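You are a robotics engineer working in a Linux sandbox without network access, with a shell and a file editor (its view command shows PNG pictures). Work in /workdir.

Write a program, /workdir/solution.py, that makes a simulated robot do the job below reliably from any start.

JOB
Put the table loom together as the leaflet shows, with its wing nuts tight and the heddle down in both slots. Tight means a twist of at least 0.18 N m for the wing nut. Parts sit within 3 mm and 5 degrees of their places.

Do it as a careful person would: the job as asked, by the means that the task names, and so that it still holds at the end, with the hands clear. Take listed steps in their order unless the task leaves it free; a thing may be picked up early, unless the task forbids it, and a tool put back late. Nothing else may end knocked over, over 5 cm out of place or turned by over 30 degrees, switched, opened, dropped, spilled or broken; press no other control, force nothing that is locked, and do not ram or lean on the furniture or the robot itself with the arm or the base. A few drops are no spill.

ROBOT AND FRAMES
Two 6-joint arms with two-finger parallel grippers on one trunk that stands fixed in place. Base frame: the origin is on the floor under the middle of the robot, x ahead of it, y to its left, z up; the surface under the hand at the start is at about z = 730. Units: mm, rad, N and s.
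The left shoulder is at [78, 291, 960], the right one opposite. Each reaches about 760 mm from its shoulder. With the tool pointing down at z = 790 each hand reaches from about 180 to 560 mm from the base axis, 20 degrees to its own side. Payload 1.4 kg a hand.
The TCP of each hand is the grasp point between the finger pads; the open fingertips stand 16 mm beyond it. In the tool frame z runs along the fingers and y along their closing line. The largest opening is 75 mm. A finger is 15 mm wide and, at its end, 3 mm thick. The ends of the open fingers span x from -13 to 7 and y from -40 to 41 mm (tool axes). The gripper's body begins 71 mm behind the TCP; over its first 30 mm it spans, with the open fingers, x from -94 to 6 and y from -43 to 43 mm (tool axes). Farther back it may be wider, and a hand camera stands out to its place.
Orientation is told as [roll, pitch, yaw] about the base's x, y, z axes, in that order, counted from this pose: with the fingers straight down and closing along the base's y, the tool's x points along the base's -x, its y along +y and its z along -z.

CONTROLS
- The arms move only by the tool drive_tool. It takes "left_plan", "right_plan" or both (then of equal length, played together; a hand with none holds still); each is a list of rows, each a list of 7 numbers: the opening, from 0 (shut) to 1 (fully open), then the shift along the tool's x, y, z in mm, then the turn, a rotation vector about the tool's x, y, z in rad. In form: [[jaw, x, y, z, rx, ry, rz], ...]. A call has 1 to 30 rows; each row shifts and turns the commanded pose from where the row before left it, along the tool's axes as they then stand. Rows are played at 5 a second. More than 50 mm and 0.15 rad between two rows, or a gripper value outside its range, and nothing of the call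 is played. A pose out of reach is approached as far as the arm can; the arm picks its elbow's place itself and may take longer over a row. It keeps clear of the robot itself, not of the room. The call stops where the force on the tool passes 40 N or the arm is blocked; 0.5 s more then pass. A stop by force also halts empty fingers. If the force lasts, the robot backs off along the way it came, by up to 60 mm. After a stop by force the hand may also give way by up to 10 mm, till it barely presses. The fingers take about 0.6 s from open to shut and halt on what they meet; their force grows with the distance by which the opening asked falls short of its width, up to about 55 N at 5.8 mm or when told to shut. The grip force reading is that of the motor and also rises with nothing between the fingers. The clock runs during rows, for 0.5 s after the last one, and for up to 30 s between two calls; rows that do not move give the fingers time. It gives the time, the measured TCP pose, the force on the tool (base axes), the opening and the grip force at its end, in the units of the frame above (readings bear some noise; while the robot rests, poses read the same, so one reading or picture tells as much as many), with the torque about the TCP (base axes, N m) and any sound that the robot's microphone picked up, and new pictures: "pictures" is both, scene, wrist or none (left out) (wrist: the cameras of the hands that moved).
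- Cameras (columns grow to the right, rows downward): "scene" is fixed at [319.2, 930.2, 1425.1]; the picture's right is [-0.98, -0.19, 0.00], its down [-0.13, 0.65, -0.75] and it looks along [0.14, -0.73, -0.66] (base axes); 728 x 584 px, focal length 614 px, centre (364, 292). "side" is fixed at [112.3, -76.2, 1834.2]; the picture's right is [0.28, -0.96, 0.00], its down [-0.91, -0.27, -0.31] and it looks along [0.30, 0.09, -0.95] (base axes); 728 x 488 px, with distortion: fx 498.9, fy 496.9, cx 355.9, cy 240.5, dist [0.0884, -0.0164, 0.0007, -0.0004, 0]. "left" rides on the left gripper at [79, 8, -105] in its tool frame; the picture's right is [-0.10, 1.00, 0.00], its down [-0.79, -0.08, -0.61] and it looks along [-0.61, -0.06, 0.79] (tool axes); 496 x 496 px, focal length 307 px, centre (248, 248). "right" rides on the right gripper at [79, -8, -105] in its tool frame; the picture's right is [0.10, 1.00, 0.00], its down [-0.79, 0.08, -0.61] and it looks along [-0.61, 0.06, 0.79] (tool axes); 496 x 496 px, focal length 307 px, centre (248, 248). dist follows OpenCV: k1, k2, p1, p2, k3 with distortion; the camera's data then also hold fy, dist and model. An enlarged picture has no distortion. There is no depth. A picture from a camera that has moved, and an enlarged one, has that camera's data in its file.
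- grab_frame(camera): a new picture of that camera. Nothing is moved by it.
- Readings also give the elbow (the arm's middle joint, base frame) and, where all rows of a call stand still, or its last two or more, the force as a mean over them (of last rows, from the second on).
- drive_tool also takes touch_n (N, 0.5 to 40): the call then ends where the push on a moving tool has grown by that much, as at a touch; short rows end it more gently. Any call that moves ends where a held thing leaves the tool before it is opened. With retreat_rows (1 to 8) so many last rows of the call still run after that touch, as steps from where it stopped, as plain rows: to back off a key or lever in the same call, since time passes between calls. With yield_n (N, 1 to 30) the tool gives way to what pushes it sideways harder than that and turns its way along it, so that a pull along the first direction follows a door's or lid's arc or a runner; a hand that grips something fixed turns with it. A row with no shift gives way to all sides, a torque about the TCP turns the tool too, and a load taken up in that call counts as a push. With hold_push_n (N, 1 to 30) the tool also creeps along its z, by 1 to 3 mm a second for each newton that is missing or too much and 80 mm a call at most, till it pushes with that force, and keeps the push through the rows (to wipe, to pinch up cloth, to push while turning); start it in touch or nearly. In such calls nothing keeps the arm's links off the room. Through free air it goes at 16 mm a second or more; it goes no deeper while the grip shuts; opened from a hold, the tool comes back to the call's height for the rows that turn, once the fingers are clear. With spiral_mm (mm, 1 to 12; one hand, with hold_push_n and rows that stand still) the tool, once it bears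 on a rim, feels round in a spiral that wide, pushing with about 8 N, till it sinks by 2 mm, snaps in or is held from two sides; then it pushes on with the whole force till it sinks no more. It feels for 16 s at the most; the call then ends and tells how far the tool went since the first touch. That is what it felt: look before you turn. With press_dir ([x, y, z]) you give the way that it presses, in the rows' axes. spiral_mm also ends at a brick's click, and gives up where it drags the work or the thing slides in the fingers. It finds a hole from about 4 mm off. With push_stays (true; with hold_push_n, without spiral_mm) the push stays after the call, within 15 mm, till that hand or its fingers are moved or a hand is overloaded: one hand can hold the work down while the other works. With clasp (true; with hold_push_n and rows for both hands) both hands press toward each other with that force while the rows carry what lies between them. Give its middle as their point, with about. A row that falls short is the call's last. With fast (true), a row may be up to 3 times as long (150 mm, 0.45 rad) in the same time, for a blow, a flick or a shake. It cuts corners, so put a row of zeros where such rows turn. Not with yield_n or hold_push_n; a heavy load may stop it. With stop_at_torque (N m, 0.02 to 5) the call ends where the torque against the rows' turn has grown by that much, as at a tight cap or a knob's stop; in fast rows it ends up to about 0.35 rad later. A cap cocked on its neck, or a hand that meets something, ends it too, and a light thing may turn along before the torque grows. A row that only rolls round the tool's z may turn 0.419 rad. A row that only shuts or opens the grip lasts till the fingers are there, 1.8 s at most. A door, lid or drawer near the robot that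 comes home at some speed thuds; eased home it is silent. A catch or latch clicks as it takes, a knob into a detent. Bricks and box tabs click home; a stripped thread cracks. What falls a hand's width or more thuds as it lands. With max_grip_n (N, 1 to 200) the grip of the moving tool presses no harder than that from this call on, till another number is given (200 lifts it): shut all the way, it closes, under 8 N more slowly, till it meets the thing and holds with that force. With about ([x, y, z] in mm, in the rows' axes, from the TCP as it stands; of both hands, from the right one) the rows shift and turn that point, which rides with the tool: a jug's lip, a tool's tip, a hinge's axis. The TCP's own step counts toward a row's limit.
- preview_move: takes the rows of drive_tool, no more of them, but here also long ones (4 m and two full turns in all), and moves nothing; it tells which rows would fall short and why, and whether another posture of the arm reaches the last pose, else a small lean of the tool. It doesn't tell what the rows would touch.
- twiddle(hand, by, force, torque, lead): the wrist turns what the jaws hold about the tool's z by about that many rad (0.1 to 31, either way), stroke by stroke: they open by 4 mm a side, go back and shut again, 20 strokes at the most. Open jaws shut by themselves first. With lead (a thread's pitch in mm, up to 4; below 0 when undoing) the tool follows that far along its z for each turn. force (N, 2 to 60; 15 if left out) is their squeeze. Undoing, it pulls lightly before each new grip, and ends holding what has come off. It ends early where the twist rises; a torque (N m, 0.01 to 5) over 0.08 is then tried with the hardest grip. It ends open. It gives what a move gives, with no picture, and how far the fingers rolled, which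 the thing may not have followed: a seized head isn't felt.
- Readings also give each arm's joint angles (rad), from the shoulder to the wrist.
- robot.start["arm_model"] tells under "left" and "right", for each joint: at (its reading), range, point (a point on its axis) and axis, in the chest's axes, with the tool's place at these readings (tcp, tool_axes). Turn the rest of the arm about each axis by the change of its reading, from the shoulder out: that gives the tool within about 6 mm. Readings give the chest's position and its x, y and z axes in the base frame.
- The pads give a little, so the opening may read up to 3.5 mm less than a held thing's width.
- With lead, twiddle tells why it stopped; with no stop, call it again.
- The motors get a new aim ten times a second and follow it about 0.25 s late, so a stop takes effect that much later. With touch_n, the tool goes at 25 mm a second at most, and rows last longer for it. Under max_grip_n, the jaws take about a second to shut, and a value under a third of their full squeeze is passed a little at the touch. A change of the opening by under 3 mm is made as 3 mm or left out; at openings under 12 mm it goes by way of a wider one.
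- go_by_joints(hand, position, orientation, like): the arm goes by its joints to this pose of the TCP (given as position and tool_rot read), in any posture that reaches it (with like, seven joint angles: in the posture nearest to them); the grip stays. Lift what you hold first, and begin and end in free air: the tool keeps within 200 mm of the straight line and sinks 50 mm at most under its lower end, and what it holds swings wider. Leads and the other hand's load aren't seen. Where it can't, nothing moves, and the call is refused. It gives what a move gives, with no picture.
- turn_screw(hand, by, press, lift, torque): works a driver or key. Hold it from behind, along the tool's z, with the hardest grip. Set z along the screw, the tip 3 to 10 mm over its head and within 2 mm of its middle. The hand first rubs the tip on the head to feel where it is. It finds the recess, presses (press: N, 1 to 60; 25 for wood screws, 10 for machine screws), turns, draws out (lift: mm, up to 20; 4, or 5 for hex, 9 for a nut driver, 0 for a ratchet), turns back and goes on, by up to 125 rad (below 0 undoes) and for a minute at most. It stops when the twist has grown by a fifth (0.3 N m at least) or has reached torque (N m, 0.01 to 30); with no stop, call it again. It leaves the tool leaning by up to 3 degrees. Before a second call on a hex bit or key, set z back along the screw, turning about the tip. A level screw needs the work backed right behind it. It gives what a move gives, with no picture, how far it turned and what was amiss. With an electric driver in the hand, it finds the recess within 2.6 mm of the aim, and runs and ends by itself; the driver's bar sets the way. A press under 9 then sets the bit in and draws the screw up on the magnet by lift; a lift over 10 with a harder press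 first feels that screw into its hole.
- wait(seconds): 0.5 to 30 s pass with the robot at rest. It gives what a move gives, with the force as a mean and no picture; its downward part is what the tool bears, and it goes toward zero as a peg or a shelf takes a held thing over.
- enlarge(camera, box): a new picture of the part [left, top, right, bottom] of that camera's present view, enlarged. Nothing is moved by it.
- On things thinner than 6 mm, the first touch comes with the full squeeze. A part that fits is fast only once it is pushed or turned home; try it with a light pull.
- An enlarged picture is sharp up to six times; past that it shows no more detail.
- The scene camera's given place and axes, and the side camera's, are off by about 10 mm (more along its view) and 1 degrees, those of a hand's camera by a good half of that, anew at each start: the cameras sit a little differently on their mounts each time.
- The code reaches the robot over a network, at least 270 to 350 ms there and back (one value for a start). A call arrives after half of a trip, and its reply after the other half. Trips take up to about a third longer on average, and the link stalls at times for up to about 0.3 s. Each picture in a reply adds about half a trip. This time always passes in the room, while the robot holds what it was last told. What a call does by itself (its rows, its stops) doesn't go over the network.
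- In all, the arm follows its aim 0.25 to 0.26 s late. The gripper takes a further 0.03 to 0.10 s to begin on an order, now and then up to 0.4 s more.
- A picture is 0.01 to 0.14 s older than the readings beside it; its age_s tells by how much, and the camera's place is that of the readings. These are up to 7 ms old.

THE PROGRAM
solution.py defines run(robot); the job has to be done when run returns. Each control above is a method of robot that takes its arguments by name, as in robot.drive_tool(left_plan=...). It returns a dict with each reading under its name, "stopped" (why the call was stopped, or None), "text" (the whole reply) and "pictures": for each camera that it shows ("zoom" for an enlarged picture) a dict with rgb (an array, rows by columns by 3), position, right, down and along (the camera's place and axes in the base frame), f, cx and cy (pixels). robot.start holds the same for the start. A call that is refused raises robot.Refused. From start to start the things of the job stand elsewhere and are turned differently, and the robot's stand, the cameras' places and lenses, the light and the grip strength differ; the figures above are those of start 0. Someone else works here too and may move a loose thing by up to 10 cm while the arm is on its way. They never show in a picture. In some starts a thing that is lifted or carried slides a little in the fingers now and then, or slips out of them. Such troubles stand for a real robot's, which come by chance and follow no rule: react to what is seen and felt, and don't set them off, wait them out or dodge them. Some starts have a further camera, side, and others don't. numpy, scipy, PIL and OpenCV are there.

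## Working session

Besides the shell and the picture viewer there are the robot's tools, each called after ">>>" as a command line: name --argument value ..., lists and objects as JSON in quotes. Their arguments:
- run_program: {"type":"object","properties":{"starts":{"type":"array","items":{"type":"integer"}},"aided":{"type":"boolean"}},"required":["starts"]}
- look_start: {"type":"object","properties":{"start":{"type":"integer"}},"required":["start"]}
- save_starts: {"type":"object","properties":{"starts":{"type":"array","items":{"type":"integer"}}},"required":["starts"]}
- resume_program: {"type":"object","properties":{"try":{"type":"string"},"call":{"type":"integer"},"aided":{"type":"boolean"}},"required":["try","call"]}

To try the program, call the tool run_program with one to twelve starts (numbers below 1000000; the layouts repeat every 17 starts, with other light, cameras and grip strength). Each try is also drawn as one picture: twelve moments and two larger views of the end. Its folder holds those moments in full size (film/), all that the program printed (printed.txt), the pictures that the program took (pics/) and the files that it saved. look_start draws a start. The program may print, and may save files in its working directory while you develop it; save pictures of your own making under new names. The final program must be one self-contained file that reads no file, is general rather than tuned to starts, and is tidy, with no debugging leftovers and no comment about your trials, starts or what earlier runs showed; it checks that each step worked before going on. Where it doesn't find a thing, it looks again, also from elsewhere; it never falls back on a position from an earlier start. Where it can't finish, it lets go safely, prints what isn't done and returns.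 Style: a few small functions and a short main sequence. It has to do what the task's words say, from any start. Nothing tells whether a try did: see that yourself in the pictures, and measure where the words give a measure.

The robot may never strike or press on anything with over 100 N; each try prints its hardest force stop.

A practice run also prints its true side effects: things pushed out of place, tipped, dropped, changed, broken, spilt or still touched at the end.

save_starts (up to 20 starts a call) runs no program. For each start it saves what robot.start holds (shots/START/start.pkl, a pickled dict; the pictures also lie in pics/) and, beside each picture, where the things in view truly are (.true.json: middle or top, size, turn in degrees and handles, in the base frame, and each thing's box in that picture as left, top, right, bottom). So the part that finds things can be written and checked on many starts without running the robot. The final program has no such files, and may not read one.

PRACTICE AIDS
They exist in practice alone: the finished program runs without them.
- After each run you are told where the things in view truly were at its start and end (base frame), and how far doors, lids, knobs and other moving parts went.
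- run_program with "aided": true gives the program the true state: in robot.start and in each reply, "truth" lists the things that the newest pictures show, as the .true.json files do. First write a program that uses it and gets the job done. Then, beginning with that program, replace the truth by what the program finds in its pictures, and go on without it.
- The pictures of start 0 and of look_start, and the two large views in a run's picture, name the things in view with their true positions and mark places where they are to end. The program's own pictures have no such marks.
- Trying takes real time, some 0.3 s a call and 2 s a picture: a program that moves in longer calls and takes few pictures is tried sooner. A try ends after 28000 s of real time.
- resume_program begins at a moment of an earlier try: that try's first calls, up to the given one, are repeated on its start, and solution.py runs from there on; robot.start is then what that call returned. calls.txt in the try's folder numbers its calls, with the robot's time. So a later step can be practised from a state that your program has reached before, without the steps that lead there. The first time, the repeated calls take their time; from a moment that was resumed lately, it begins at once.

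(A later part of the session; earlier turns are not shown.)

```bash
cd /workdir; cat src/h_bench.py src/i_plan.py
```

```text
# ---------------------------------------------------------------- the bench

SURVEY = [(215, 400, 1000, 0), (370, 400, 1020, 0.1), (430, 370, 1060, 0.45),
          (430, 130, 1060, 0.45), (360, 130, 1010, 0.1), (215, 130, 1000, 0)]
BED_VIEWS = [(330, 0, 0), (290, 1.3, 0), (300, 0, 0.5), (360, -0.6, 0.2), (290, -1.3, 0)]
CRUISE = TABLE + 118


def raised(T, z):
    return shift(z=z) @ T


def flat(T, z=TABLE):
    return shift(*T[:2, 3], z, yaw_of(T))


def turns(count):
    return np.array([shift(yaw=2 * PI * i / count) for i in range(count)])


def reachable(arm, X):
    """X, moved level as far as is needed to bring it into reach and clear of the robot."""
    inward = (arm.chain.foot - X[:3, 3])[:2]
    for _ in range(50):
        q = arm.joints(X)
        if q[2] < arm.chain.straight() + 0.2 or q[3] > arm.limits()[1][3] - 0.06:
            X = shift(*(4 * np.sign(q[1]) * inward / norm(inward))) @ X
        elif arm.leeway(X) < 6:
            X = shift(4) @ X
        else:
            break
    return X


def aimed(arm, target, distance, turn, lean, roll=0.0):
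    """A tool pose from which the camera has the target in the clear part of its picture."""
    out = target - arm.chain.foot
    R = rot((0, 0, np.arctan2(out[1], out[0]) + turn)) @ rot((0, -lean, 0)) @ rot((0, 0, roll)) @ DOWN
    return frame(target - R @ (arm.lens[:3, 3] + distance * np.array([-0.34, 0, 0.94])), R)


def top_pose(arm, target, distance, roll, lean):
    """The steepest pose in reach for a look at the target, or None."""
    poses = (aimed(arm, target, distance, 0, lean + more, roll) for more in np.arange(0, 1.0, 0.1))
    return next((X for X in poses if arm.slack(X) > 0.08), None)


def side_pose(arm, T, other=None):
    """The best pose for a look at the long side of a part at T, clear of the other arm, or None."""
    target = T[:3, 3] + (0, 0, 20)
    body = np.vstack([other.bones(other.q) + (0, 0, z) for z in (-100, -50, 0, 50)]) if other else np.zeros((1, 3))

    def worth(X):
        ray = (X @ arm.lens)[:3, 3] - target
        gap = min(cdist(arm.bones(q), body).min() for q in np.linspace(arm.q, arm.joints(X), 6))
        return abs(ray @ T[:3, 1]) / norm(ray) - norm(ray) / 1500 + min(0, gap - 165) / 60

    poses = [aimed(arm, target, *way) for way in product(range(300, 550, 60), np.arange(-4, 5) / 4, (0, 0.2, 0.4, 0.6))]
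    best = max((X for X in poses if arm.slack(X) > 0.1 and arm.leeway(X) > 10 and X[0, 3] > 150), key=worth, default=None)
    note("side pose", arm.side, None if best is None else (worth(best), best[:3, 3].round(), cdist(arm.bones(arm.joints(best)), body).min(), (apply(inv(T), (best @ arm.lens)[:3, 3])).round()))  #dbg
    return best if best is not None and worth(best) > -0.15 else None


def home(arm):
    side = np.sign(arm.chain.foot[1])
    return tool_pose((200, 430 * side, 1000), 0.6 * side)


def cruise(arm, X, load=()):
    """Goes to X over everything on the table. The load is given as points in the tool frame."""
    points = np.vstack([*hand_shape(75, True).solids, *load])

    def high(T):
        return reachable(arm, raised(T, max(0, CRUISE - apply(T, points)[:, 2].min())))

    for _ in range(3):
        start = arm.pose(arm.goal)
        a, b = arm.joints(high(start)), arm.joints(high(X))
        across = [arm.joints(high(arm.pose(q))) for q in np.linspace(a, b, int(np.abs(b - a).max() / 0.085) + 2)]
        if arm.follow(arm.straight(start, high(start), 25) + across[1:] + arm.straight(high(X), X, 25)):
            return arm.trim()
        if arm.reply["stopped"]:
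            break
        if norm((arm.pose() - X)[:3, 3]) < 20:
            return
    raise Trouble("the arm was stopped on its way")


def look(arm, T=None, half=None):
    """A view from where the arm is; with T, an enlarged one that reaches half mm around T."""
    if T is None:
        return View(arm, arm.snap())
    x, y, z = apply(inv(arm.pose() @ arm.mount()), T[:3, 3])
    size = np.clip(arm.optics["f"] * half / z, 42, 248)
    u = np.clip(np.array([x, y]) / z * arm.optics["f"] + 248, size, 496 - size)
    return View(arm, arm.snap(np.r_[u - size, u + size]))


class Part:
    """A thing on the table: its kind, its pose, and its seat on the bed once it is there."""

    def __init__(self, kind, pose):
        self.kind, self.seat, self.tight, self.on_stand = kind, None, False, kind == "heddle"
        self.moves = self.tightenings = 0
        self.lay(kind, pose)

    def lay(self, form, pose):
        """Notes how the part lies. Its form is its kind, or else the fallen one of that kind."""
        self.form, self.shape, self.pose, self.fallen = form, SHAPES[form], pose, form != self.kind
        self.symmetry = 1 if self.fallen else 16 if form == "riser" else 2

    def update(self, T):
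        """Of the poses that look the same as T, takes the one nearest to the old one."""
        change = yaw_of(self.pose) - yaw_of(T)
        self.pose = flat(T, T[2, 3]) @ shift(yaw=change - wrap(change, 2 * PI / self.symmetry) * (self.form != "riser"))


class Bench:
    """The arms and all that is known about the things in front of them."""

    def __init__(self, robot):
        self.arms = [Arm(robot, "left"), Arm(robot, "right")]
        self.parts, self.bed = [], Part("bed", np.eye(4))
        self.loom, self.bare, self.mishaps, self.phantoms = self.bed.shape, None, [], []
        self.busy, self.carried = None, None  # the arm at work; the plan for what it holds
        self.watcher = None  # the other arm, while it looks on

    def loose(self, *kinds):
        return [p for p in self.parts if p.seat is None and p.kind in (kinds or COUNTS)]

    def seated(self, *kinds):
        return [p for p in self.parts if p.seat is not None and p.kind in (kinds or COUNTS)]

    def things(self, *but):
        """Shape, pose and a margin of doubt for the bed, the parts and the heddle's stand."""
        stands = [(SHAPES["stand"], flat(p.pose), 1.0) for p in self.parts if p.on_stand and p not in but]
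        return stands + [(p.shape, p.pose, 1.0) for p in (self.bed, *self.parts) if p not in but]

    def set_bed(self, T):
        self.bed.pose = flat(T)
        for part in self.seated():
            part.pose = self.bed.pose @ part.seat

    def fix(self, part, seat):
        """Notes that a part is in a seat, or with None that it is not. Firm ones serve as landmarks."""
        part.seat = seat
        self.set_bed(self.bed.pose)
        firm = [(p.shape, p.seat) for p in self.seated("shuttle", "riser", "rail", "beam", "block")]
        self.loom = joined([(self.bed.shape, np.eye(4)), *firm])

    def lose(self, part):
        self.parts.remove(part)
        self.phantoms.append(part)
        self.fix(part, None)
        raise Trouble(f"the {part.kind} is not where it should be")

    def doubt(self, arm, X):
        """What speaks against a pose: the mishaps that the arm has had in or near it."""
        return sum(2 * np.exp(-(norm((X - M)[:2, 3]) / 40) ** 2 - (norm(rotvec(inv(M) @ X)) / 0.4) ** 2)
                   for other, M in self.mishaps if other is arm)

    def park(self, arm):
        self.travel(arm, home(arm))
        self.busy = None

    def travel(self, arm, X):
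        """Goes to X once the other arm is out of the way."""
        watcher, self.watcher = self.watcher, None
        if watcher:
            cruise(watcher, home(watcher))
        if self.busy not in (None, arm):
            self.park(self.busy)
        self.busy = arm
        cruise(arm, X, [apply(self.carried.held, self.carried.part.shape.skin)] if self.carried else [])

    def watch(self, T):
        """Has the idle arm look on from the side at the long part that goes to T, if there is room for it."""
        arm = next(arm for arm in self.arms if arm is not self.busy)
        X = side_pose(arm, T, self.busy)
        if X is not None:
            self.watcher, arm.jaw = arm, 1.0
            cruise(arm, X)

    def views(self, arm, poses):
        found = []
        for X in poses:
            if X is not None:
                self.travel(arm, reachable(arm, X))
                found.append(look(arm))
        return found

    def survey(self, arm, attempt):
        """Views of an arm's half of the table; each attempt takes them from somewhat elsewhere."""
        side, ahead, aside = np.sign(arm.chain.foot[1]), 25 - 25 * np.cos(2 * attempt), 30 * np.sin(1.2 * attempt)
        arm.jaw = 1.0
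        return self.views(arm, [tool_pose((x + ahead, y * side + 50 + aside, z), 0, tilt) for x, y, z, tilt in SURVEY])

    def circle_bed(self, arm, ways):
        return self.views(arm, [top_pose(arm, self.bed.pose[:3, 3] + (0, 0, 18), *way) for way in ways])

    def spot_bed(self, views):
        """Finds the bed by its colours, turned as nearly as before as its outline allows."""
        kind = "loom" if self.seated("rail") else "bed top"
        spots = candidates(kind, views, TABLE, 1)
        if not spots:
            raise Trouble("the bed is not found")
        T = spots[0][0]
        if self.bare is not None:
            T = T @ shift(yaw=PI / 2 * round((yaw_of(self.bed.pose) - yaw_of(T)) / (PI / 2)))
        return flat(fit(views, SHAPES[kind], T, (20, 20, 1, 0.004, 0.004, 0.2), None, (), (30, 24, 18, 12), LOOKS[kind][0])[0])

    def calibrate(self, views):
        """Calibrates the arms and their cameras on the bare bed, and so finds its exact pose."""
        hands = []
        for arm in self.arms:
            own = [v for v in views if v.arm is arm]
            arm.white = white_of(own)
            hands += [s for _, s in sorted(map(hand_sight, own), key=lambda r: -r[0])[:2]]
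        self.set_bed(self.spot_bed(views))
        views = views + [view for arm in self.arms[::-1] for view in self.circle_bed(arm, BED_VIEWS)]
        for ways in (turns(4)[:2], turns(1), turns(1)):
            sights, bed = max(((bed_sights(views, T), T) for T in self.bed.pose @ ways), key=lambda r: len(r[0]))
            if len(sights) < 6:
                raise Trouble("the bed is not found")
            bed = adjust(self.arms, bed, sights, hands)
            for view in views:
                view.update()
            self.set_bed(facing(views, bed))
            note("bed", self.bed.pose[:2, 3], 57.3 * yaw_of(self.bed.pose), len(sights))  #dbg
        if min(sum(view.arm is arm for view, *_ in sights) for arm in self.arms) < 4:
            raise Trouble("a camera does not show the bed well enough")

    def see_loom(self, views, hiding=()):
        """The bed's pose as these views show it, with their small errors of height and tilt, or None."""
        others = [*((p.shape, p.pose, 1.5) for p in self.seated("nut", "heddle")), *hiding]
        T, quality, _ = search(views, self.loom, self.bed.pose, (4, 4, 3, 0.012, 0.012, 0.012), (12, 12, 0, 0, 0, 0.024),
                               frame(views[0].tool[:3, 3]), others)
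        note("   bed", quality, untwist(inv(self.bed.pose) @ T) * DEG)  #dbg
        record("locate", self, views, hiding=[(o[1]) for o in hiding], result=T, quality=quality)  #dbg
        if quality < 0.3:  #dbg
            show(views[0], [(self.loom, T)])  #dbg
        return T if quality > 0.3 else None

    def locate(self, views, hiding=()):
        T = self.see_loom(views, hiding)
        if T is None:
            raise Trouble("the bed is not where it was")
        self.set_bed(T)
        return T

    def refind_bed(self, views):
        """Finds the bed again, near its last place or else where its colours are."""
        view = best_views(views, "bed", self.bed.pose, 1)
        spread, span = (12, 12, 5, 0.02, 0.02, 0.06), (16, 16, 0, 0, 0, 0.07)
        fits = [search(view, self.loom, T, spread, span) for T in (self.bed.pose, self.spot_bed(views))]
        self.set_bed(max(fits, key=lambda r: r[2])[0])
        self.locate(view)

    def gather(self, views):
        """Finds the parts that are missing: on the table, else on the bed, and nuts also on the beams."""
        def cover(parts, margin=0):
            return silhouette([(p.shape, p.pose) for p in parts], GRID, margin)

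        for least, level in product((0.38, 0.2), (0, 20, 68)):
            wanted = {kind: count - sum(p.kind == kind for p in self.parts) for kind, count in COUNTS.items()}
            area = (1 - silhouette(self.things(self.bed), GRID, 0)) * (cover([self.bed]) == (level > 0))
            if level == 68:
                wanted, area = {"nut": wanted["nut"]}, cover(self.seated("beam"), 14) * (1 - cover(self.seated("nut")))
            self.parts += [Part(*found) for found in find(views, wanted, area, TABLE + level, least, self.phantoms)]
        for nut, at in product(self.loose("nut"), BOLTS):
            on_bed = inv(self.bed.pose) @ nut.pose
            if norm(on_bed[:3, 3] - (*at, 68)) < 7:
                self.fix(nut, shift(*at, 72, yaw_of(on_bed)))

    def explore(self, attempt):
        """Looks the table over for the bed, the loose parts and bare places."""
        for arm in self.arms:
            self.park(arm)
        views = [view for arm in self.arms for view in self.survey(arm, attempt)]
        if self.bare is None:
            self.calibrate(views)
        else:
            views += self.circle_bed(self.busy, BED_VIEWS[:3])
            self.refind_bed(views)
        self.parts = [p for p in self.parts if p.pose[2, 3] > TABLE + 15 or p.fallen or (p.kind == "heddle" and not p.on_stand)]
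        self.gather(views)
        table = overhead(views, "table", GRID, TABLE) - overhead(views, "edge", GRID, TABLE) / 2
        self.bare = np.maximum(cv2.GaussianBlur(table, (0, 0), 1) > 0.45, silhouette(self.things(), GRID, 22))
        cv2.imwrite(f"bare{attempt}.png", np.uint8(self.bare * 255 - 100 * silhouette(self.things(), GRID, 0)))  #dbg


# ---------------------------------------------------------------- choosing grasps

SEATS = {  # the leaflet's steps: places on the bed, and the height above them at which a part engages
    "shuttle": ([shift(0, -39, 20)], 14),
    "riser": ([shift(*at, 20) for at in BOLTS], 59),
    "rail": ([shift(105 * a, 0, 34, PI / 2) for a in SIDES], 45),
    "beam": ([shift(0, 85 * a, 52) for a in SIDES], 27),
    "nut": ([shift(*at, 74) for at in BOLTS], 5),
    "block": ([shift(105 * a, 0, 52, PI / 2) for a in SIDES], 14),
    "heddle": ([shift(0, 0, 30)], 14),
}
GRIPS = {  # height of the pinch, and its offsets toward the camera, the best first
    "shuttle": (7, (20, 0, -20)), "riser": (6, (0,)), "rail": (8, (25, 40, 10, -15)), "beam": (7, (36, 50, 15, -20, -50)),
    "nut": (5.5, (0,)), "wing": (15.5, (14,)), "block": (18, (0,)), "heddle": (60, (48, 65)),
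    "fallen shuttle": (20, (0, 25, -25)), "fallen rail": (19.5, (36, -36)), "fallen beam": (21, (0, 30, -30)),
    "fallen riser": (12, (0,)), "fallen nut": (5.5, (0,)), "fallen block": (11, (0,)),
}
TILTS = (0, 0.15, 0.3, 0.45, 0.6, -0.2, -0.4)
STEEP = (0.75, 0.88)
LEANS = (0.15, -0.15, 0.3, -0.3, 0.45, -0.45, 0.6, -0.6)
PINCH = shift(1, 0, -10)


class Grasp:
    """Where the tool is in a part's frame, how wide and deep it takes the part, and how awkward that is."""

    def __init__(self, kind, offset, tilt, yaw, lean):
        skin = SHAPES[kind].skin[SHAPES[kind].skin[:, 2] > GRIPS[kind][0] - 4.5]
        G = shift(-offset, 0, GRIPS[kind][0], yaw) @ frame(R=rot((lean, 0, 0))) @ tool_pose((0, 0, 0), 0, tilt) @ PINCH
        self.width, self.least = np.ptp(apply(inv(G), skin)[:, 1]), 0.8 * np.ptp(skin[:, 1])
        self.opening = min(75, self.width + {"heddle": 36, "wing": 16, "fallen beam": 24}.get(kind, 20))
        wide, shut = ([apply(G, tip)[:, 2].min() for tip in hand_shape(round(gap)).solids[:2]] for gap in (self.opening, self.width))
        self.pose, self.depth = raised(G, max(0, 1.2 - min(wide))), skin[:, 2].max() - max(1.2, min(wide))
        self.dip = max(0, 1.2 - min(wide)) - max(0, 1.2 - min(shut))  # leaning fingers can go deeper as they close
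        self.bite = SHAPES[kind].solids[0][:, 2].max() - max(shut) - max(0, 1.2 - min(shut))
        self.cost = 0.15 * GRIPS[kind][1].index(offset) + 1.5 * abs(tilt) + 6 * abs(lean) + abs(np.sin(2 * yaw)) + 0.2 * abs(yaw)
        self.cost = {"heddle": self.cost / 3.5, "wing": 3 + self.cost / 5}.get(kind, self.cost)  # these need slack above all
        self.settled = self  # leaning pads may turn the part flat against them
        if lean and kind != "wing":
            self.settled = Grasp(kind, offset, tilt, yaw, 0)


@cache
def grasps(kind, rough):
    """The grasps of a kind. Rough ones only serve to move a part about on the table."""
    small = SHAPES[kind].radius < 60
    yaws = [0, PI / 2] if kind == "block" else [0]
    if rough and kind in ("nut", "block"):
        yaws += [step * PI / 8 for step in (1, -1, 2, -2, 3, -3)]
    tilts, leans = TILTS + STEEP * rough, LEANS[:4 if small else None] * rough
    if kind == "heddle":  # it has no other place to stand, and the camera must see its end
        tilts, leans = TILTS[:4], LEANS
    elif "fallen" in kind:
        yaws, leans = [0, PI], ()
    found = [Grasp(kind, *way) for way in product(GRIPS[kind][1], tilts, yaws, (0, *leans))]
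    found = [grasp for grasp in found if grasp.bite > 3]
    if rough and kind == "nut":  # the pads lie along the slanting edges of the nearer wing, which reaches farthest
        found += [Grasp("wing", 14, tilt, side * PI / 2 + yaw, -side * lean)
                  for tilt, side, yaw, lean in product(STEEP, SIDES, (0, 0.2, -0.2), (0.58, 0.66))]
    return found


def ease(arm, X, rise):
    """The arm's slack at X and that far above it; ample slack counts no more than enough."""
    slack = arm.slack(X)
    return slack if slack < 0 else min(slack, arm.slack(raised(X, rise)), (arm.leeway(X) - 4) / 100, 0.3)


def strain(slack):
    return np.log(0.3 / slack)


def room(X, gap, things):
    """The least distance between the hand at X and the table or a thing."""
    hand = hand_shape(round(gap), True)
    return min([apply(X, hand.skin)[:, 2].min() - TABLE + 1, *(clearance(hand, X, *t[:2]) for t in things)])


class Plan:
    """An arm, a grasp, and the poses in which a part is taken up and put down."""

    def __init__(self, arm, part, grasp, source, target, cost):
        self.arm, self.part, self.grasp, self.source, self.target, self.cost = arm, part, grasp, source, target, cost
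        self.gripped = self.held = None  # the part's pose in the tool frame: when it was taken, and as last seen

    def to(self, target, cost):
        return Plan(self.arm, self.part, self.grasp, self.source, target, self.cost + cost)

    def ease(self, pose, rise):
        return min(ease(self.arm, pose @ grasp.pose, rise) for grasp in {self.grasp, self.grasp.settled})

    def has_room(self, bench, pose, more=()):
        things = [*bench.things(self.part), (self.part.shape, pose), *more]
        return room(raised(pose, 3) @ self.grasp.pose, self.grasp.opening, things) > 3.5


def takes(bench, part, pose, rough=False):
    """The ways in which an arm reaches the part at that pose, without a target yet; the best first."""
    found = []
    for arm, grasp, turn in product(bench.arms, grasps(part.form, rough), turns(part.symmetry)):
        slack = ease(arm, pose @ turn @ grasp.pose, 10) if distance(arm, pose) < 800 else 0
        if slack > 0.02:
            found.append(Plan(arm, part, grasp, pose @ turn, None,
                              grasp.cost + 0.4 * strain(slack) + bench.doubt(arm, pose @ turn @ grasp.pose)))
    return sorted(found, key=lambda p: p.cost)


def direct_plan(bench, part, pose, seat):
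    """The best way to bring a part from that pose to a seat in one go, or None."""
    targets = bench.bed.pose @ seat @ turns(16 if part.kind in ("riser", "nut") else 2)
    found, tried = [], set()
    for take in takes(bench, part, pose):
        if found and take.cost > found[0].cost:
            break
        if (take.arm, take.grasp) not in tried and take.has_room(bench, take.source):
            tried.add((take.arm, take.grasp))
            slacks = [take.ease(T, SEATS[part.kind][1] + 14) for T in targets]
            plans = [take.to(T, 0.05 * abs(take.arm.joints(X)[5]) + 0.6 * strain(slack) + bench.doubt(take.arm, X))
                     for T, X, slack in zip(targets, targets @ take.grasp.pose, slacks) if slack > 0.05]
            found += islice((p for p in sorted(plans, key=lambda p: p.cost) if p.has_room(bench, p.target)), 1)
            found.sort(key=lambda p: p.cost)
    return found[0] if found else None


def free_spots(bench, part, avoid=()):
    """Poses in which the part would lie on bare table, clear of everything else."""
    taken, spots = np.maximum(1 - bench.bare, silhouette([*bench.things(part), *avoid], GRID, 8)), []
    for yaw in np.arange(8) * PI / 8:
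        blocked = cv2.filter2D(taken, -1, footprint(part.shape, yaw, 18))[::8, ::8]
        spots += [shift(x, y, TABLE, yaw + half) for x, y, _ in GRID[::8, ::8][blocked < 2] for half in (0, PI)]
    return spots


def distance(arm, T):
    return norm((T[:3, 3] - arm.chain.foot)[:2])


def drop_spots(bench, take, spots, user):
    """The spots at which a taken part can be put down, those handiest for the next user first."""
    spots = sorted(spots, key=lambda T: abs(distance(user, T) - 370) + 0.5 * abs(distance(take.arm, T) - 400))
    return (T for T in spots if distance(take.arm, T) < 700 and take.ease(T, 25) > 0.12 and take.has_room(bench, T))


def service(arm, kind, place):
    """The arm's slack when it puts a part in at that place with the best of the plainer grasps."""
    return max(ease(arm, place @ turn @ grasp.pose, SEATS[kind][1] + 14) - grasp.cost / 20
               for grasp, turn in product(grasps(kind, False), turns(2)) if grasp.cost < 1.2)


def relay_plan(bench, part, seat, avoid=()):
    """The best way to move a part to a free spot from which its seat is easier to reach, or None."""
    place = bench.bed.pose @ seat
    user = max(bench.arms, key=lambda arm: service(arm, part.kind, place) - distance(arm, place) / 1e4)
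    spots, found = free_spots(bench, part, avoid) if part.kind != "heddle" else [], []
    for take in islice((t for t in takes(bench, part, part.pose, True) if t.has_room(bench, t.source)), 4):
        for T in islice(drop_spots(bench, take, spots, user), 0, 30, 3):
            onward = direct_plan(bench, part, T, seat)
            found.append(take.to(T, (onward.cost if onward else 1.5 + distance(user, T) / 100) - take.ease(T, 25)))
    return min(found, key=lambda p: p.cost, default=None)


def righting_plan(bench, part):
    """The best way to put a fallen part down so that it drops onto its base, or else just at a handier spot, or None."""
    spots, (side, _, _, most) = free_spots(bench, part), FALLS[part.kind]
    ways = [take for take in takes(bench, part, part.pose, True) if take.has_room(bench, take.source)]
    for roll, take in product((0.7 * most, most, side), ways):
        tipped = raised(rolled(part.kind, roll), 5 * (roll < side)) @ inv(rolled(part.kind))
        if room(raised(tipped, TABLE) @ take.grasp.pose, take.grasp.opening, ()) > 1:
            for T in drop_spots(bench, take, [spot @ tipped for spot in spots], take.arm):
                return take.to(T, 0)
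    return None
```

```bash
cd /workdir; cat src/j_work.py
```

```text
# ---------------------------------------------------------------- picking and placing

def spot(view, form, shape, guess, span, others):
    """Seeks a lying part within span mm of a guess, and of where its colour is. Gives pose, quality and score."""
    spread = (0.6 * span, 0.6 * span, 0.1 if shape is SHAPES["heddle"] else 4, 0.001, 0.001, 0.25)
    return max((search([view], shape, X, spread, (span, span, 0, 0, 0, 4 / shape.radius), None, others)
                for X in (guess, match(form, [view], guess, others)[0])), key=lambda r: r[2])


def inspect(bench, arm, part):
    """Measures a lying part from where the arm is, unless other things hide it. A poor fit may mean that it has tipped."""
    others, view, shape = bench.things(part), look(arm), part.shape
    shown, whole = (outline(view, shape, part.pose, hiding)[1].sum() for hiding in (others, ()))
    if shown < 0.4 * whole or (view.rgb[:300].max(2) < 12).mean() > 0.3:  # the robot's own body may darken the lens
        note("hidden", part.kind)  #dbg
        return
    shape, fits = SHAPES["heddle on stand"] if part.on_stand else shape, []
    for z, span in (0, 8), (-10, 8), (10, 8), (0, 32):  # at full stretch the arm's place is less sure
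        fits.append(spot(view, part.form, shape, raised(part.pose, z), span, others))
        T, quality, _ = max(fits, key=lambda r: r[2])
        if quality > (0.35 if distance(arm, part.pose) < 560 else 0.5):
            break
    small = shape.radius < 60
    close = look(arm, T, shape.radius + 15) if small else view

    def refined(shape, X):
        return fit([close], shape, X, (5, 5, 3, 0.001, 0.001, 0.25), None, others, (8, 6, 4, 3, 2, 2, 1.5)[0 if small else 4:])[:2]

    X, sharp = refined(shape, T) if small else (T, quality)
    note("inspect", part.form, (T - part.pose)[:3, 3], (X - part.pose)[:3, 3], 57.3 * wrap(yaw_of(X) - yaw_of(part.pose), PI), quality, sharp)  #dbg
    show(close, [(shape, X)], others); record("inspect", bench, [view, close], kind=part.kind, form=part.form, pose=part.pose, result=X, quality=quality, sharp=sharp)  #dbg
    if sharp < 0.55 and part.kind in FALLS:
        form = part.kind if part.fallen else "fallen " + part.kind
        Y, rival = max((refined(SHAPES[form], spot(view, form, SHAPES[form], part.pose @ turn, 10, others)[0])
                        for turn in turns(8 if small else 2)), key=lambda r: r[1])
        note("rival", form, (Y - part.pose)[:3, 3], 57.3 * yaw_of(Y), rival)  #dbg
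        if rival > max(0.42, sharp + 0.1):
            show(close, [(SHAPES[form], Y)], others)  #dbg
            part.lay(form, flat(Y, part.pose[2, 3]))
            raise Trouble(f"the {part.kind} has tipped over")
    if max(quality, sharp) < 0.3:
        bench.lose(part)
    part.update(X if sharp > 0.25 else T)


def stroke(arm, X, depth):
    """Rises, comes straight down on X and goes on by depth. Alike strokes meet alike friction."""
    here, top = arm.pose(arm.goal), reachable(arm, raised(X, 14))
    a, b = (reachable(arm, raised(T, max(top[2, 3], here[2, 3]) - T[2, 3])) for T in (here, top))
    path = arm.straight(here, a, 6) + arm.straight(a, b, 12) + arm.straight(b, top, 9) + [arm.joints(top)]
    arm.follow(path + arm.straight(top, X, 4) + arm.straight(X, raised(X, -depth), 3))


def count_move(part):
    part.moves += 1
    if part.moves > 6:
        raise Trouble(f"the {part.kind} gets no nearer to its place")


def hover(bench, plan):
    """Brings the open fingers to just above the part, correcting by sight. Gives the arm's lag there, in free air."""
    arm, part, grasp, lag = plan.arm, plan.part, plan.grasp, np.zeros(3)
    part.pose, arm.jaw = plan.source, 1.0
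    bench.travel(arm, reachable(arm, raised(part.pose @ grasp.pose, grasp.depth + 45)))
    inspect(bench, arm, part)
    arm.jaw = grasp.opening / 75
    for _ in range(3):
        stroke(arm, reachable(arm, frame(lag) @ raised(part.pose @ grasp.pose, grasp.depth + 18)), 8)
        lag = np.clip(lag + 0.8 * (arm.miss() - lag), -25, 25)
        inspect(bench, arm, part)
        note("hover", (part.pose @ grasp.pose - arm.pose())[:3, 3] + (0, 0, grasp.depth + 10), arm.miss(), "F", arm.reply[arm.side + "_force"])  #dbg
        if norm((part.pose @ grasp.pose - arm.pose())[:2, 3]) < 7:
            break
    return lag


def reach_for(bench, plan):
    """Brings the open fingers down around the part, correcting by sight."""
    arm, part, grasp = plan.arm, plan.part, plan.grasp
    aim = lag = hover(bench, plan)
    level = max(part.pose[2, 3], plan.source[2, 3] - 3)
    for _ in range(4):
        stroke(arm, frame(aim) @ raised(part.pose @ grasp.pose, grasp.depth), grasp.depth)
        short = (arm.pose() - part.pose @ grasp.pose)[2, 3] - 1.5  # the table may stop the fingertips early
        part.pose = raised(part.pose, np.clip(short, 0, max(0, level + 6 - part.pose[2, 3])) * (part.kind != "heddle"))
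        inspect(bench, arm, part)
        miss = (part.pose @ grasp.pose - arm.pose())[:3, 3]
        note("at grasp", miss, arm.miss(), "F", arm.reply[arm.side + "_force"])  #dbg
        if norm(miss[:2]) < 1.8 + part.shape.radius / 50 and abs(miss[2]) < 3:
            return
        aim = np.clip(aim + 0.8 * (arm.miss() - aim), lag - (8, 8, max(2, lag[2])), lag + (8, 8, 15))
    if norm(miss) > 6:
        raise Trouble(f"the hand does not get at the {part.kind}")


def pick(bench, plan):
    """Takes the part and lifts it."""
    arm, part, grasp = plan.arm, plan.part, plan.grasp
    note("PLAN", part.kind, arm.side, part.pose[:2, 3].round(), plan.target[:3, 3].round(), plan.grasp.cost, plan.cost, "call", arm.robot.n, "t", time.time() % 10000)  #dbg
    count_move(part)
    reach_for(bench, plan)
    if grasp.dip > 1:
        arm.jaw = (grasp.width + 4) / 75
        arm.move(raised(arm.pose(arm.goal), -grasp.dip - 3), step=3)
    miss = untwist(inv(arm.pose()) @ part.pose @ grasp.pose)
    plan.gripped = plan.held = twist(miss * (1, 0, 1, 0, 1, 0)) @ inv(grasp.pose)
    arm.grip(0, 200 if grasp.settled is grasp or part.shape.radius > 60 else 10)
    note("gripped", arm.gap, grasp.width)  #dbg
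    if arm.gap < grasp.least:
        let_go(bench, arm, grasp.opening)
        raise Trouble(f"the fingers have missed the {part.kind}")
    bench.carried, part.on_stand = plan, False
    arm.move(reachable(arm, raised(part.pose @ grasp.pose, 35)), step=6)
    arm.grip(0)
    note("lifted", arm.gap)  #dbg
    settle(plan)


def settle(plan):
    """Tells by the finger gap whether the carried part is still there, and whether it has turned flat against the pads."""
    if plan.arm.gap < 1.5:
        raise Trouble(f"the {plan.part.kind} is not in the hand")
    if plan.arm.gap < plan.grasp.settled.width + 0.3 and plan.grasp is not plan.grasp.settled:
        plan.gripped = plan.held = plan.gripped @ plan.grasp.pose @ inv(plan.grasp.settled.pose)
        plan.grasp = plan.grasp.settled


def see_held(plan):
    """Measures the carried part in the hand, where it may have slid. Gives the views."""
    settle(plan)
    arm, kind, shape = plan.arm, plan.part.kind, plan.part.shape
    views = [look(arm)]
    tool = views[0].tool
    pivot = tool @ inv(PINCH)
    if shape.radius < 60:
        views.append(look(arm, tool @ plan.held, shape.radius + 25))
    else:
        pivot[:3, :3] = (tool @ plan.gripped)[:3, :3]
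    spread, span = (3, 0.7, 2, 0.015, 0.04, 0.015), (5 if shape.radius < 60 else 12, 1, 4, 0, 0.06, 0)
    if kind == "nut":  # it may turn between the pads
        spread, span = spread[:5] + (0.25,), span[:5] + (0.4,)
    elif kind == "heddle":  # seen edge-on, it shows only how it lies across the hand
        spread, span = (0.1, 0.7, 0.1, 0.003, 0.001, 0.015), (0, 1, 0, 0, 0, 0)
    T, quality, _ = search(views, shape, tool @ plan.gripped, spread, span, pivot)
    note("   held", quality, untwist(inv(tool) @ T @ plan.grasp.pose) * DEG, arm.gap)  #dbg
    plan.held = inv(tool) @ T
    return views


def see_from_side(bench, plan, bed):
    """Has the watcher measure how far the carried part has slid and pitched in the hand."""
    shape, tool = plan.part.shape, plan.arm.pose()
    view, hand = look(bench.watcher, raised(bed, 70), 170), hand_shape(round(plan.arm.gap), True)
    loom = bench.see_loom([view], [(shape, tool @ plan.held, 8.0), (hand, tool, 8.0)])
    if loom is not None:
        tool = loom @ inv(bed) @ tool
        pivot = frame((tool @ inv(PINCH))[:3, 3], (tool @ plan.held)[:3, :3])
        T, quality, _ = search([view], shape, tool @ plan.held, (8, 0.1, 4, 0.001, 0.06, 0.001), (18, 0, 8, 0, 0.14, 0),
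                               pivot, [(hand, tool, 2.0), (bench.loom, loom, 0.0)])
        note("   side", quality, untwist(inv(tool @ plan.held) @ T) * DEG)  #dbg
        show(view, [(shape, T), (bench.loom, loom), (hand, tool)], [(shape, T, 0.0), (hand, tool, 0.0)]); record("side", bench, [view], kind=plan.part.kind, held=plan.held, tool=tool, loom=loom, result=T, quality=quality, gap=plan.arm.gap)  #dbg
        if quality > 0.3:
            plan.held = inv(tool) @ T
            plan.gripped = plan.gripped @ twist(untwist(inv(plan.gripped) @ plan.held) * (1, 0, 1, 0, 1, 0))


def measure(bench, plan):
    """Measures the carried part in the hand and the bed. Gives the bed's pose as the hand's camera sees it now."""
    views = see_held(plan)
    shape, T = plan.part.shape, views[0].tool @ plan.held
    bed = bench.locate(views, [(shape, T, 2.0)])
    show(views[-1], [(shape, T), (bench.loom, bed)], [(shape, T, 0.0)])  #dbg
    record("measure", bench, views, kind=plan.part.kind, gripped=plan.gripped, held=plan.held, grasp=plan.grasp.pose, target=plan.target, result=bed)  #dbg
    if bench.watcher:
        see_from_side(bench, plan, bed)
    return bed


def heights(part, T):
    """The heights of the part's two ends when it is at T."""
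    return apply(T, np.outer(SIDES, (max(0, part.shape.skin[:, 0].max() - 17), 0, 0)))[:, 2]


def press_home(plan, place):
    """Slides a part down its bolts or pins; where it sticks, eases it and rocks it a little. Gives the height left."""
    arm, held = plan.arm, plan.held
    for attempt in range(4):
        here = inv(place) @ arm.pose() @ held
        rock = twist(np.r_[0, 0, 0, np.cos(2.4 * attempt), np.sin(2.4 * attempt) / 2, 0] * 0.012 * attempt)
        over = place @ shift(*here[:2, 3] / 2, here[2, 3] + 4 * (attempt > 0), yaw_of(here) / 2) @ rock
        if attempt:
            arm.move(over @ inv(held), step=3)
        arm.move(raised(over, place[2, 3] - over[2, 3] - 6) @ inv(held), step=4, touch_n=14)
        left = heights(plan.part, inv(place) @ arm.pose() @ held).max()
        note("home", attempt, untwist(inv(place) @ arm.pose() @ held) * DEG, "F", arm.reply[arm.side + "_force"], bool(arm.reply["stopped"]))  #dbg
        if left < 3.5 + 1.5 * attempt:
            break
    return left


def approach(bench, plan, gate, height):
    """Carries the part to that height over a gate on the bed. Gives the gate's pose as the camera sees it."""
    aside = shift(35 * (plan.part.shape.radius < 60))
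    bench.travel(plan.arm, reachable(plan.arm, raised(bench.bed.pose @ gate @ inv(plan.held) @ aside, height)))
    if plan.part.kind == "heddle":
        bench.watch(bench.bed.pose @ raised(gate, 30))
    return measure(bench, plan) @ gate


def thread(bench, plan, seat):
    """Lowers the carried part in strokes until its holes take the bolts or pins, and slides it home. True if it went.

    Where it comes to rest on their tips instead, that height tells the camera's error of depth.
    """
    arm, part, rests, top = plan.arm, plan.part, [], -1.2
    depth = SEATS[part.kind][1]
    gate = raised(seat, depth)
    aim = approach(bench, plan, gate, 60)
    stroke(arm, raised(aim @ inv(plan.held), 20), 13)  # ends in free air, and so shows how the arm lags
    note("lag", arm.miss())  #dbg
    aim = frame(np.clip(arm.miss(), -9, 9)) @ aim
    for attempt in range(18):
        if attempt == 2 and part.shape.radius > 60:
            bench.watch(bench.bed.pose @ gate)
            measure(bench, plan)
        used = plan.held
        stroke(arm, aim @ inv(used), 13)
        if part.kind == "nut" and arm.gap < 1.5:  # a thread that has caught draws the nut out of the fingers
            return True
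        bed = measure(bench, plan)
        tool = inv(bed @ gate) @ arm.pose()
        here, off = tool @ plan.held, untwist(tool @ used)
        height = heights(part, here).max()
        note("stroke", part.kind, attempt, untwist(here) * DEG, heights(part, here), "F", arm.reply[arm.side + "_force"], "err", true_error(bench, bed))  #dbg
        if height < top - min(5.0, 0.6 * depth):
            if norm(here[:2, 3]) < 5 and (height > top - 8.3 if part.kind == "nut" else press_home(plan, bed @ seat) < 0.4 * depth):
                return True
        elif height < 5:
            rests.append(height)
            top = sorted(rests)[len(rests) // 2]
        ray = here[:3, 3] - (tool @ arm.mount())[:3, 3]
        bias = ray[:2] / min(ray[2], -0.7 * norm(ray)) * top * (part.shape.radius < 60 and bool(rests))
        x, y, turn = 0.7 * max(0, attempt - 1) ** 0.5 * np.cos(attempt * np.array([2.4, 2.4, 1.0]) - (0, PI / 2, 0))
        aim = aim @ shift(*((x, y) + bias - off[:2]), 0, turn / 250 - off[5])
    return False


def hang(bench, plan, seat):
    """Lowers the heddle between the blocks and into their slots, lining it up at each stage. True if it went."""
    arm, gate, ears, stage = plan.arm, raised(seat, SEATS["heddle"][1]), shift(z=50), 0
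    aim = approach(bench, plan, gate, 85) @ ears
    for attempt in range(24):
        (level, depth), used = ((72, 13), (30, 13), (0, 12), (-16, 1))[stage], plan.held
        stroke(arm, raised(aim @ inv(used @ ears), level), depth)
        tool = inv(measure(bench, plan) @ raised(gate @ ears, level - depth)) @ arm.pose()
        here, off = tool @ plan.held @ ears, untwist(tool @ used @ ears)
        rests, miss = heights(plan.part, here).max() > 7, norm(here[:2, 3] * (1.4, 1)) - attempt / 20
        note("stroke heddle", level, untwist(here) * DEG, heights(plan.part, here), "F", arm.reply[arm.side + "_force"], "err", true_error(bench, inv(tool @ inv(arm.pose())) @ inv(raised(gate @ ears, level - depth))))  #dbg
        if stage > 1 and not rests and abs(here[0, 3]) < 1.2 + attempt / 20:
            return True
        aim = aim @ twist(-0.8 * off * (1, stage < 3, stage == 0, 0, stage == 0, stage < 3))
        if rests:
            stage -= stage in (1, 3)
        elif miss < 2 or stage == 2:
            stage = min(stage + 1, 3)
    return False


def let_go(bench, arm, opening, back=0):
    """Opens the fingers, draws them back along their length by so many mm, and lifts them."""
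    arm.move(raised(arm.pose(), -1), step=3)
    arm.grip(opening)
    bench.carried = None
    if back:
        arm.move(reachable(arm, arm.pose() @ shift(z=-back)), step=4)
    arm.move(reachable(arm, raised(arm.pose(), 45)), step=8)


def glances(bench, arm, part):
    """Views of a part: one from where the arms are, then one from the side with each arm."""
    arm.grip(75)
    yield look(bench.watcher, part.pose, 170) if bench.watcher else look(arm)
    for other in sorted(bench.arms, key=lambda other: other is not arm):
        X = side_pose(other, part.pose)
        if X is not None:
            bench.travel(other, X)
            yield look(other, part.pose, 170)


def misfit(bench, view, part):
    """The pose of a part relative to its seat as the view shows it, or None if it is not seen there."""
    bed, others = bench.see_loom([view]), bench.things(part)
    if bed is None:
        return None
    place = bed @ part.seat
    if part.kind == "heddle":
        T, quality, _ = search([view], part.shape, place, (4, 0.5, 4, 0.01, 0.04, 0.004), (8, 0, 15, 0, 0.1, 0), None, others)
    else:
        fits = [(*fit([view], part.shape, raised(place, z), (2, 2, 2, 0.02, 0.02, 0.03), None, others, (6, 4, 3, 2, 1.5))[:2], z)
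                for z in np.arange(0, SEATS[part.kind][1] + 5, 8)]
        T, quality, _ = max(fits, key=lambda r: r[1] - 0.1 * (r[2] > 0))
    note("misfit", part.kind, quality, untwist(inv(place) @ T) * DEG, view.arm.robot.near(place, part.kind))  #dbg
    show(view, [(part.shape, T)], others); record("misfit", bench, [view], kind=part.kind, seat=part.seat, result=T, quality=quality)  #dbg
    bench.set_bed(bed)
    return inv(place) @ T if quality > 0.35 else None


def sits(part, off):
    if part.kind == "heddle":
        return abs(off[0, 3]) < 2.2 and heights(part, off).max() < 4
    return heights(part, off).max() < 4 + SEATS[part.kind][1] / 10 and norm(off[:2, 3]) < 4


def check(bench, arm, part):
    """Looks whether a part sits in its seat. If most views deny it, the part counts as loose again."""
    good, askew = 0, []
    for off in (misfit(bench, view, part) for view in glances(bench, arm, part)):
        if off is not None:
            good, askew = good + sits(part, off), askew + [off] * (not sits(part, off))
        if good > len(askew):
            return
    if not askew:
        bench.lose(part)
    if good < len(askew):
        bench.fix(part, None)
        part.pose = flat(part.pose @ askew[-1], (part.pose @ askew[-1])[2, 3])


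def fit_in(bench, plan):
    """Carries out a plan whose target is a seat."""
    arm, part, seat = plan.arm, plan.part, inv(bench.bed.pose) @ plan.target
    pick(bench, plan)
    if not (hang if part.kind == "heddle" else thread)(bench, plan, seat):
        arm.move(raised(arm.pose(), 30), step=5)
        raise Trouble(f"the {part.kind} does not go on")
    bench.fix(part, seat)
    let_go(bench, arm, plan.grasp.opening)
    if part.kind != "nut":
        check(bench, arm, part)


def put_down(bench, target):
    """Sets the carried part on the table. A fallen one that is tipped up there drops onto its base."""
    plan = bench.carried
    arm, part = plan.arm, plan.part
    bench.travel(arm, reachable(arm, raised(target @ inv(plan.held), 25)))
    see_held(plan)
    target = target @ shift(yaw=yaw_of(inv(target) @ arm.pose() @ plan.held))
    stroke(arm, raised(target @ inv(plan.held), 3), 10)
    note("down", untwist(inv(target) @ arm.pose() @ plan.held) * DEG, "F", arm.reply[arm.side + "_force"])  #dbg
    T, tipped = arm.pose() @ plan.held, target[2, 2] < 0.9
    part.pose, level = flat(T, max(target[2, 3], T[2, 3])), TABLE if tipped else target[2, 3]
    if tipped:
        part.lay(part.kind, flat(T @ rolled(part.kind)))
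    let_go(bench, arm, plan.grasp.opening, 25 * tipped)
    inspect(bench, arm, part)
    part.pose = flat(part.pose, level)
    note("TRUE", arm.robot.near(part.pose, part.kind))  #dbg


def relay(bench, part, seat, avoid=()):
    """Moves a part to a better place on the table, or sets a fallen one up."""
    plan = righting_plan(bench, part) if part.fallen else relay_plan(bench, part, seat, avoid)
    if plan is None:
        rake(bench, part)
    else:
        pick(bench, plan)
        put_down(bench, plan.target)
```

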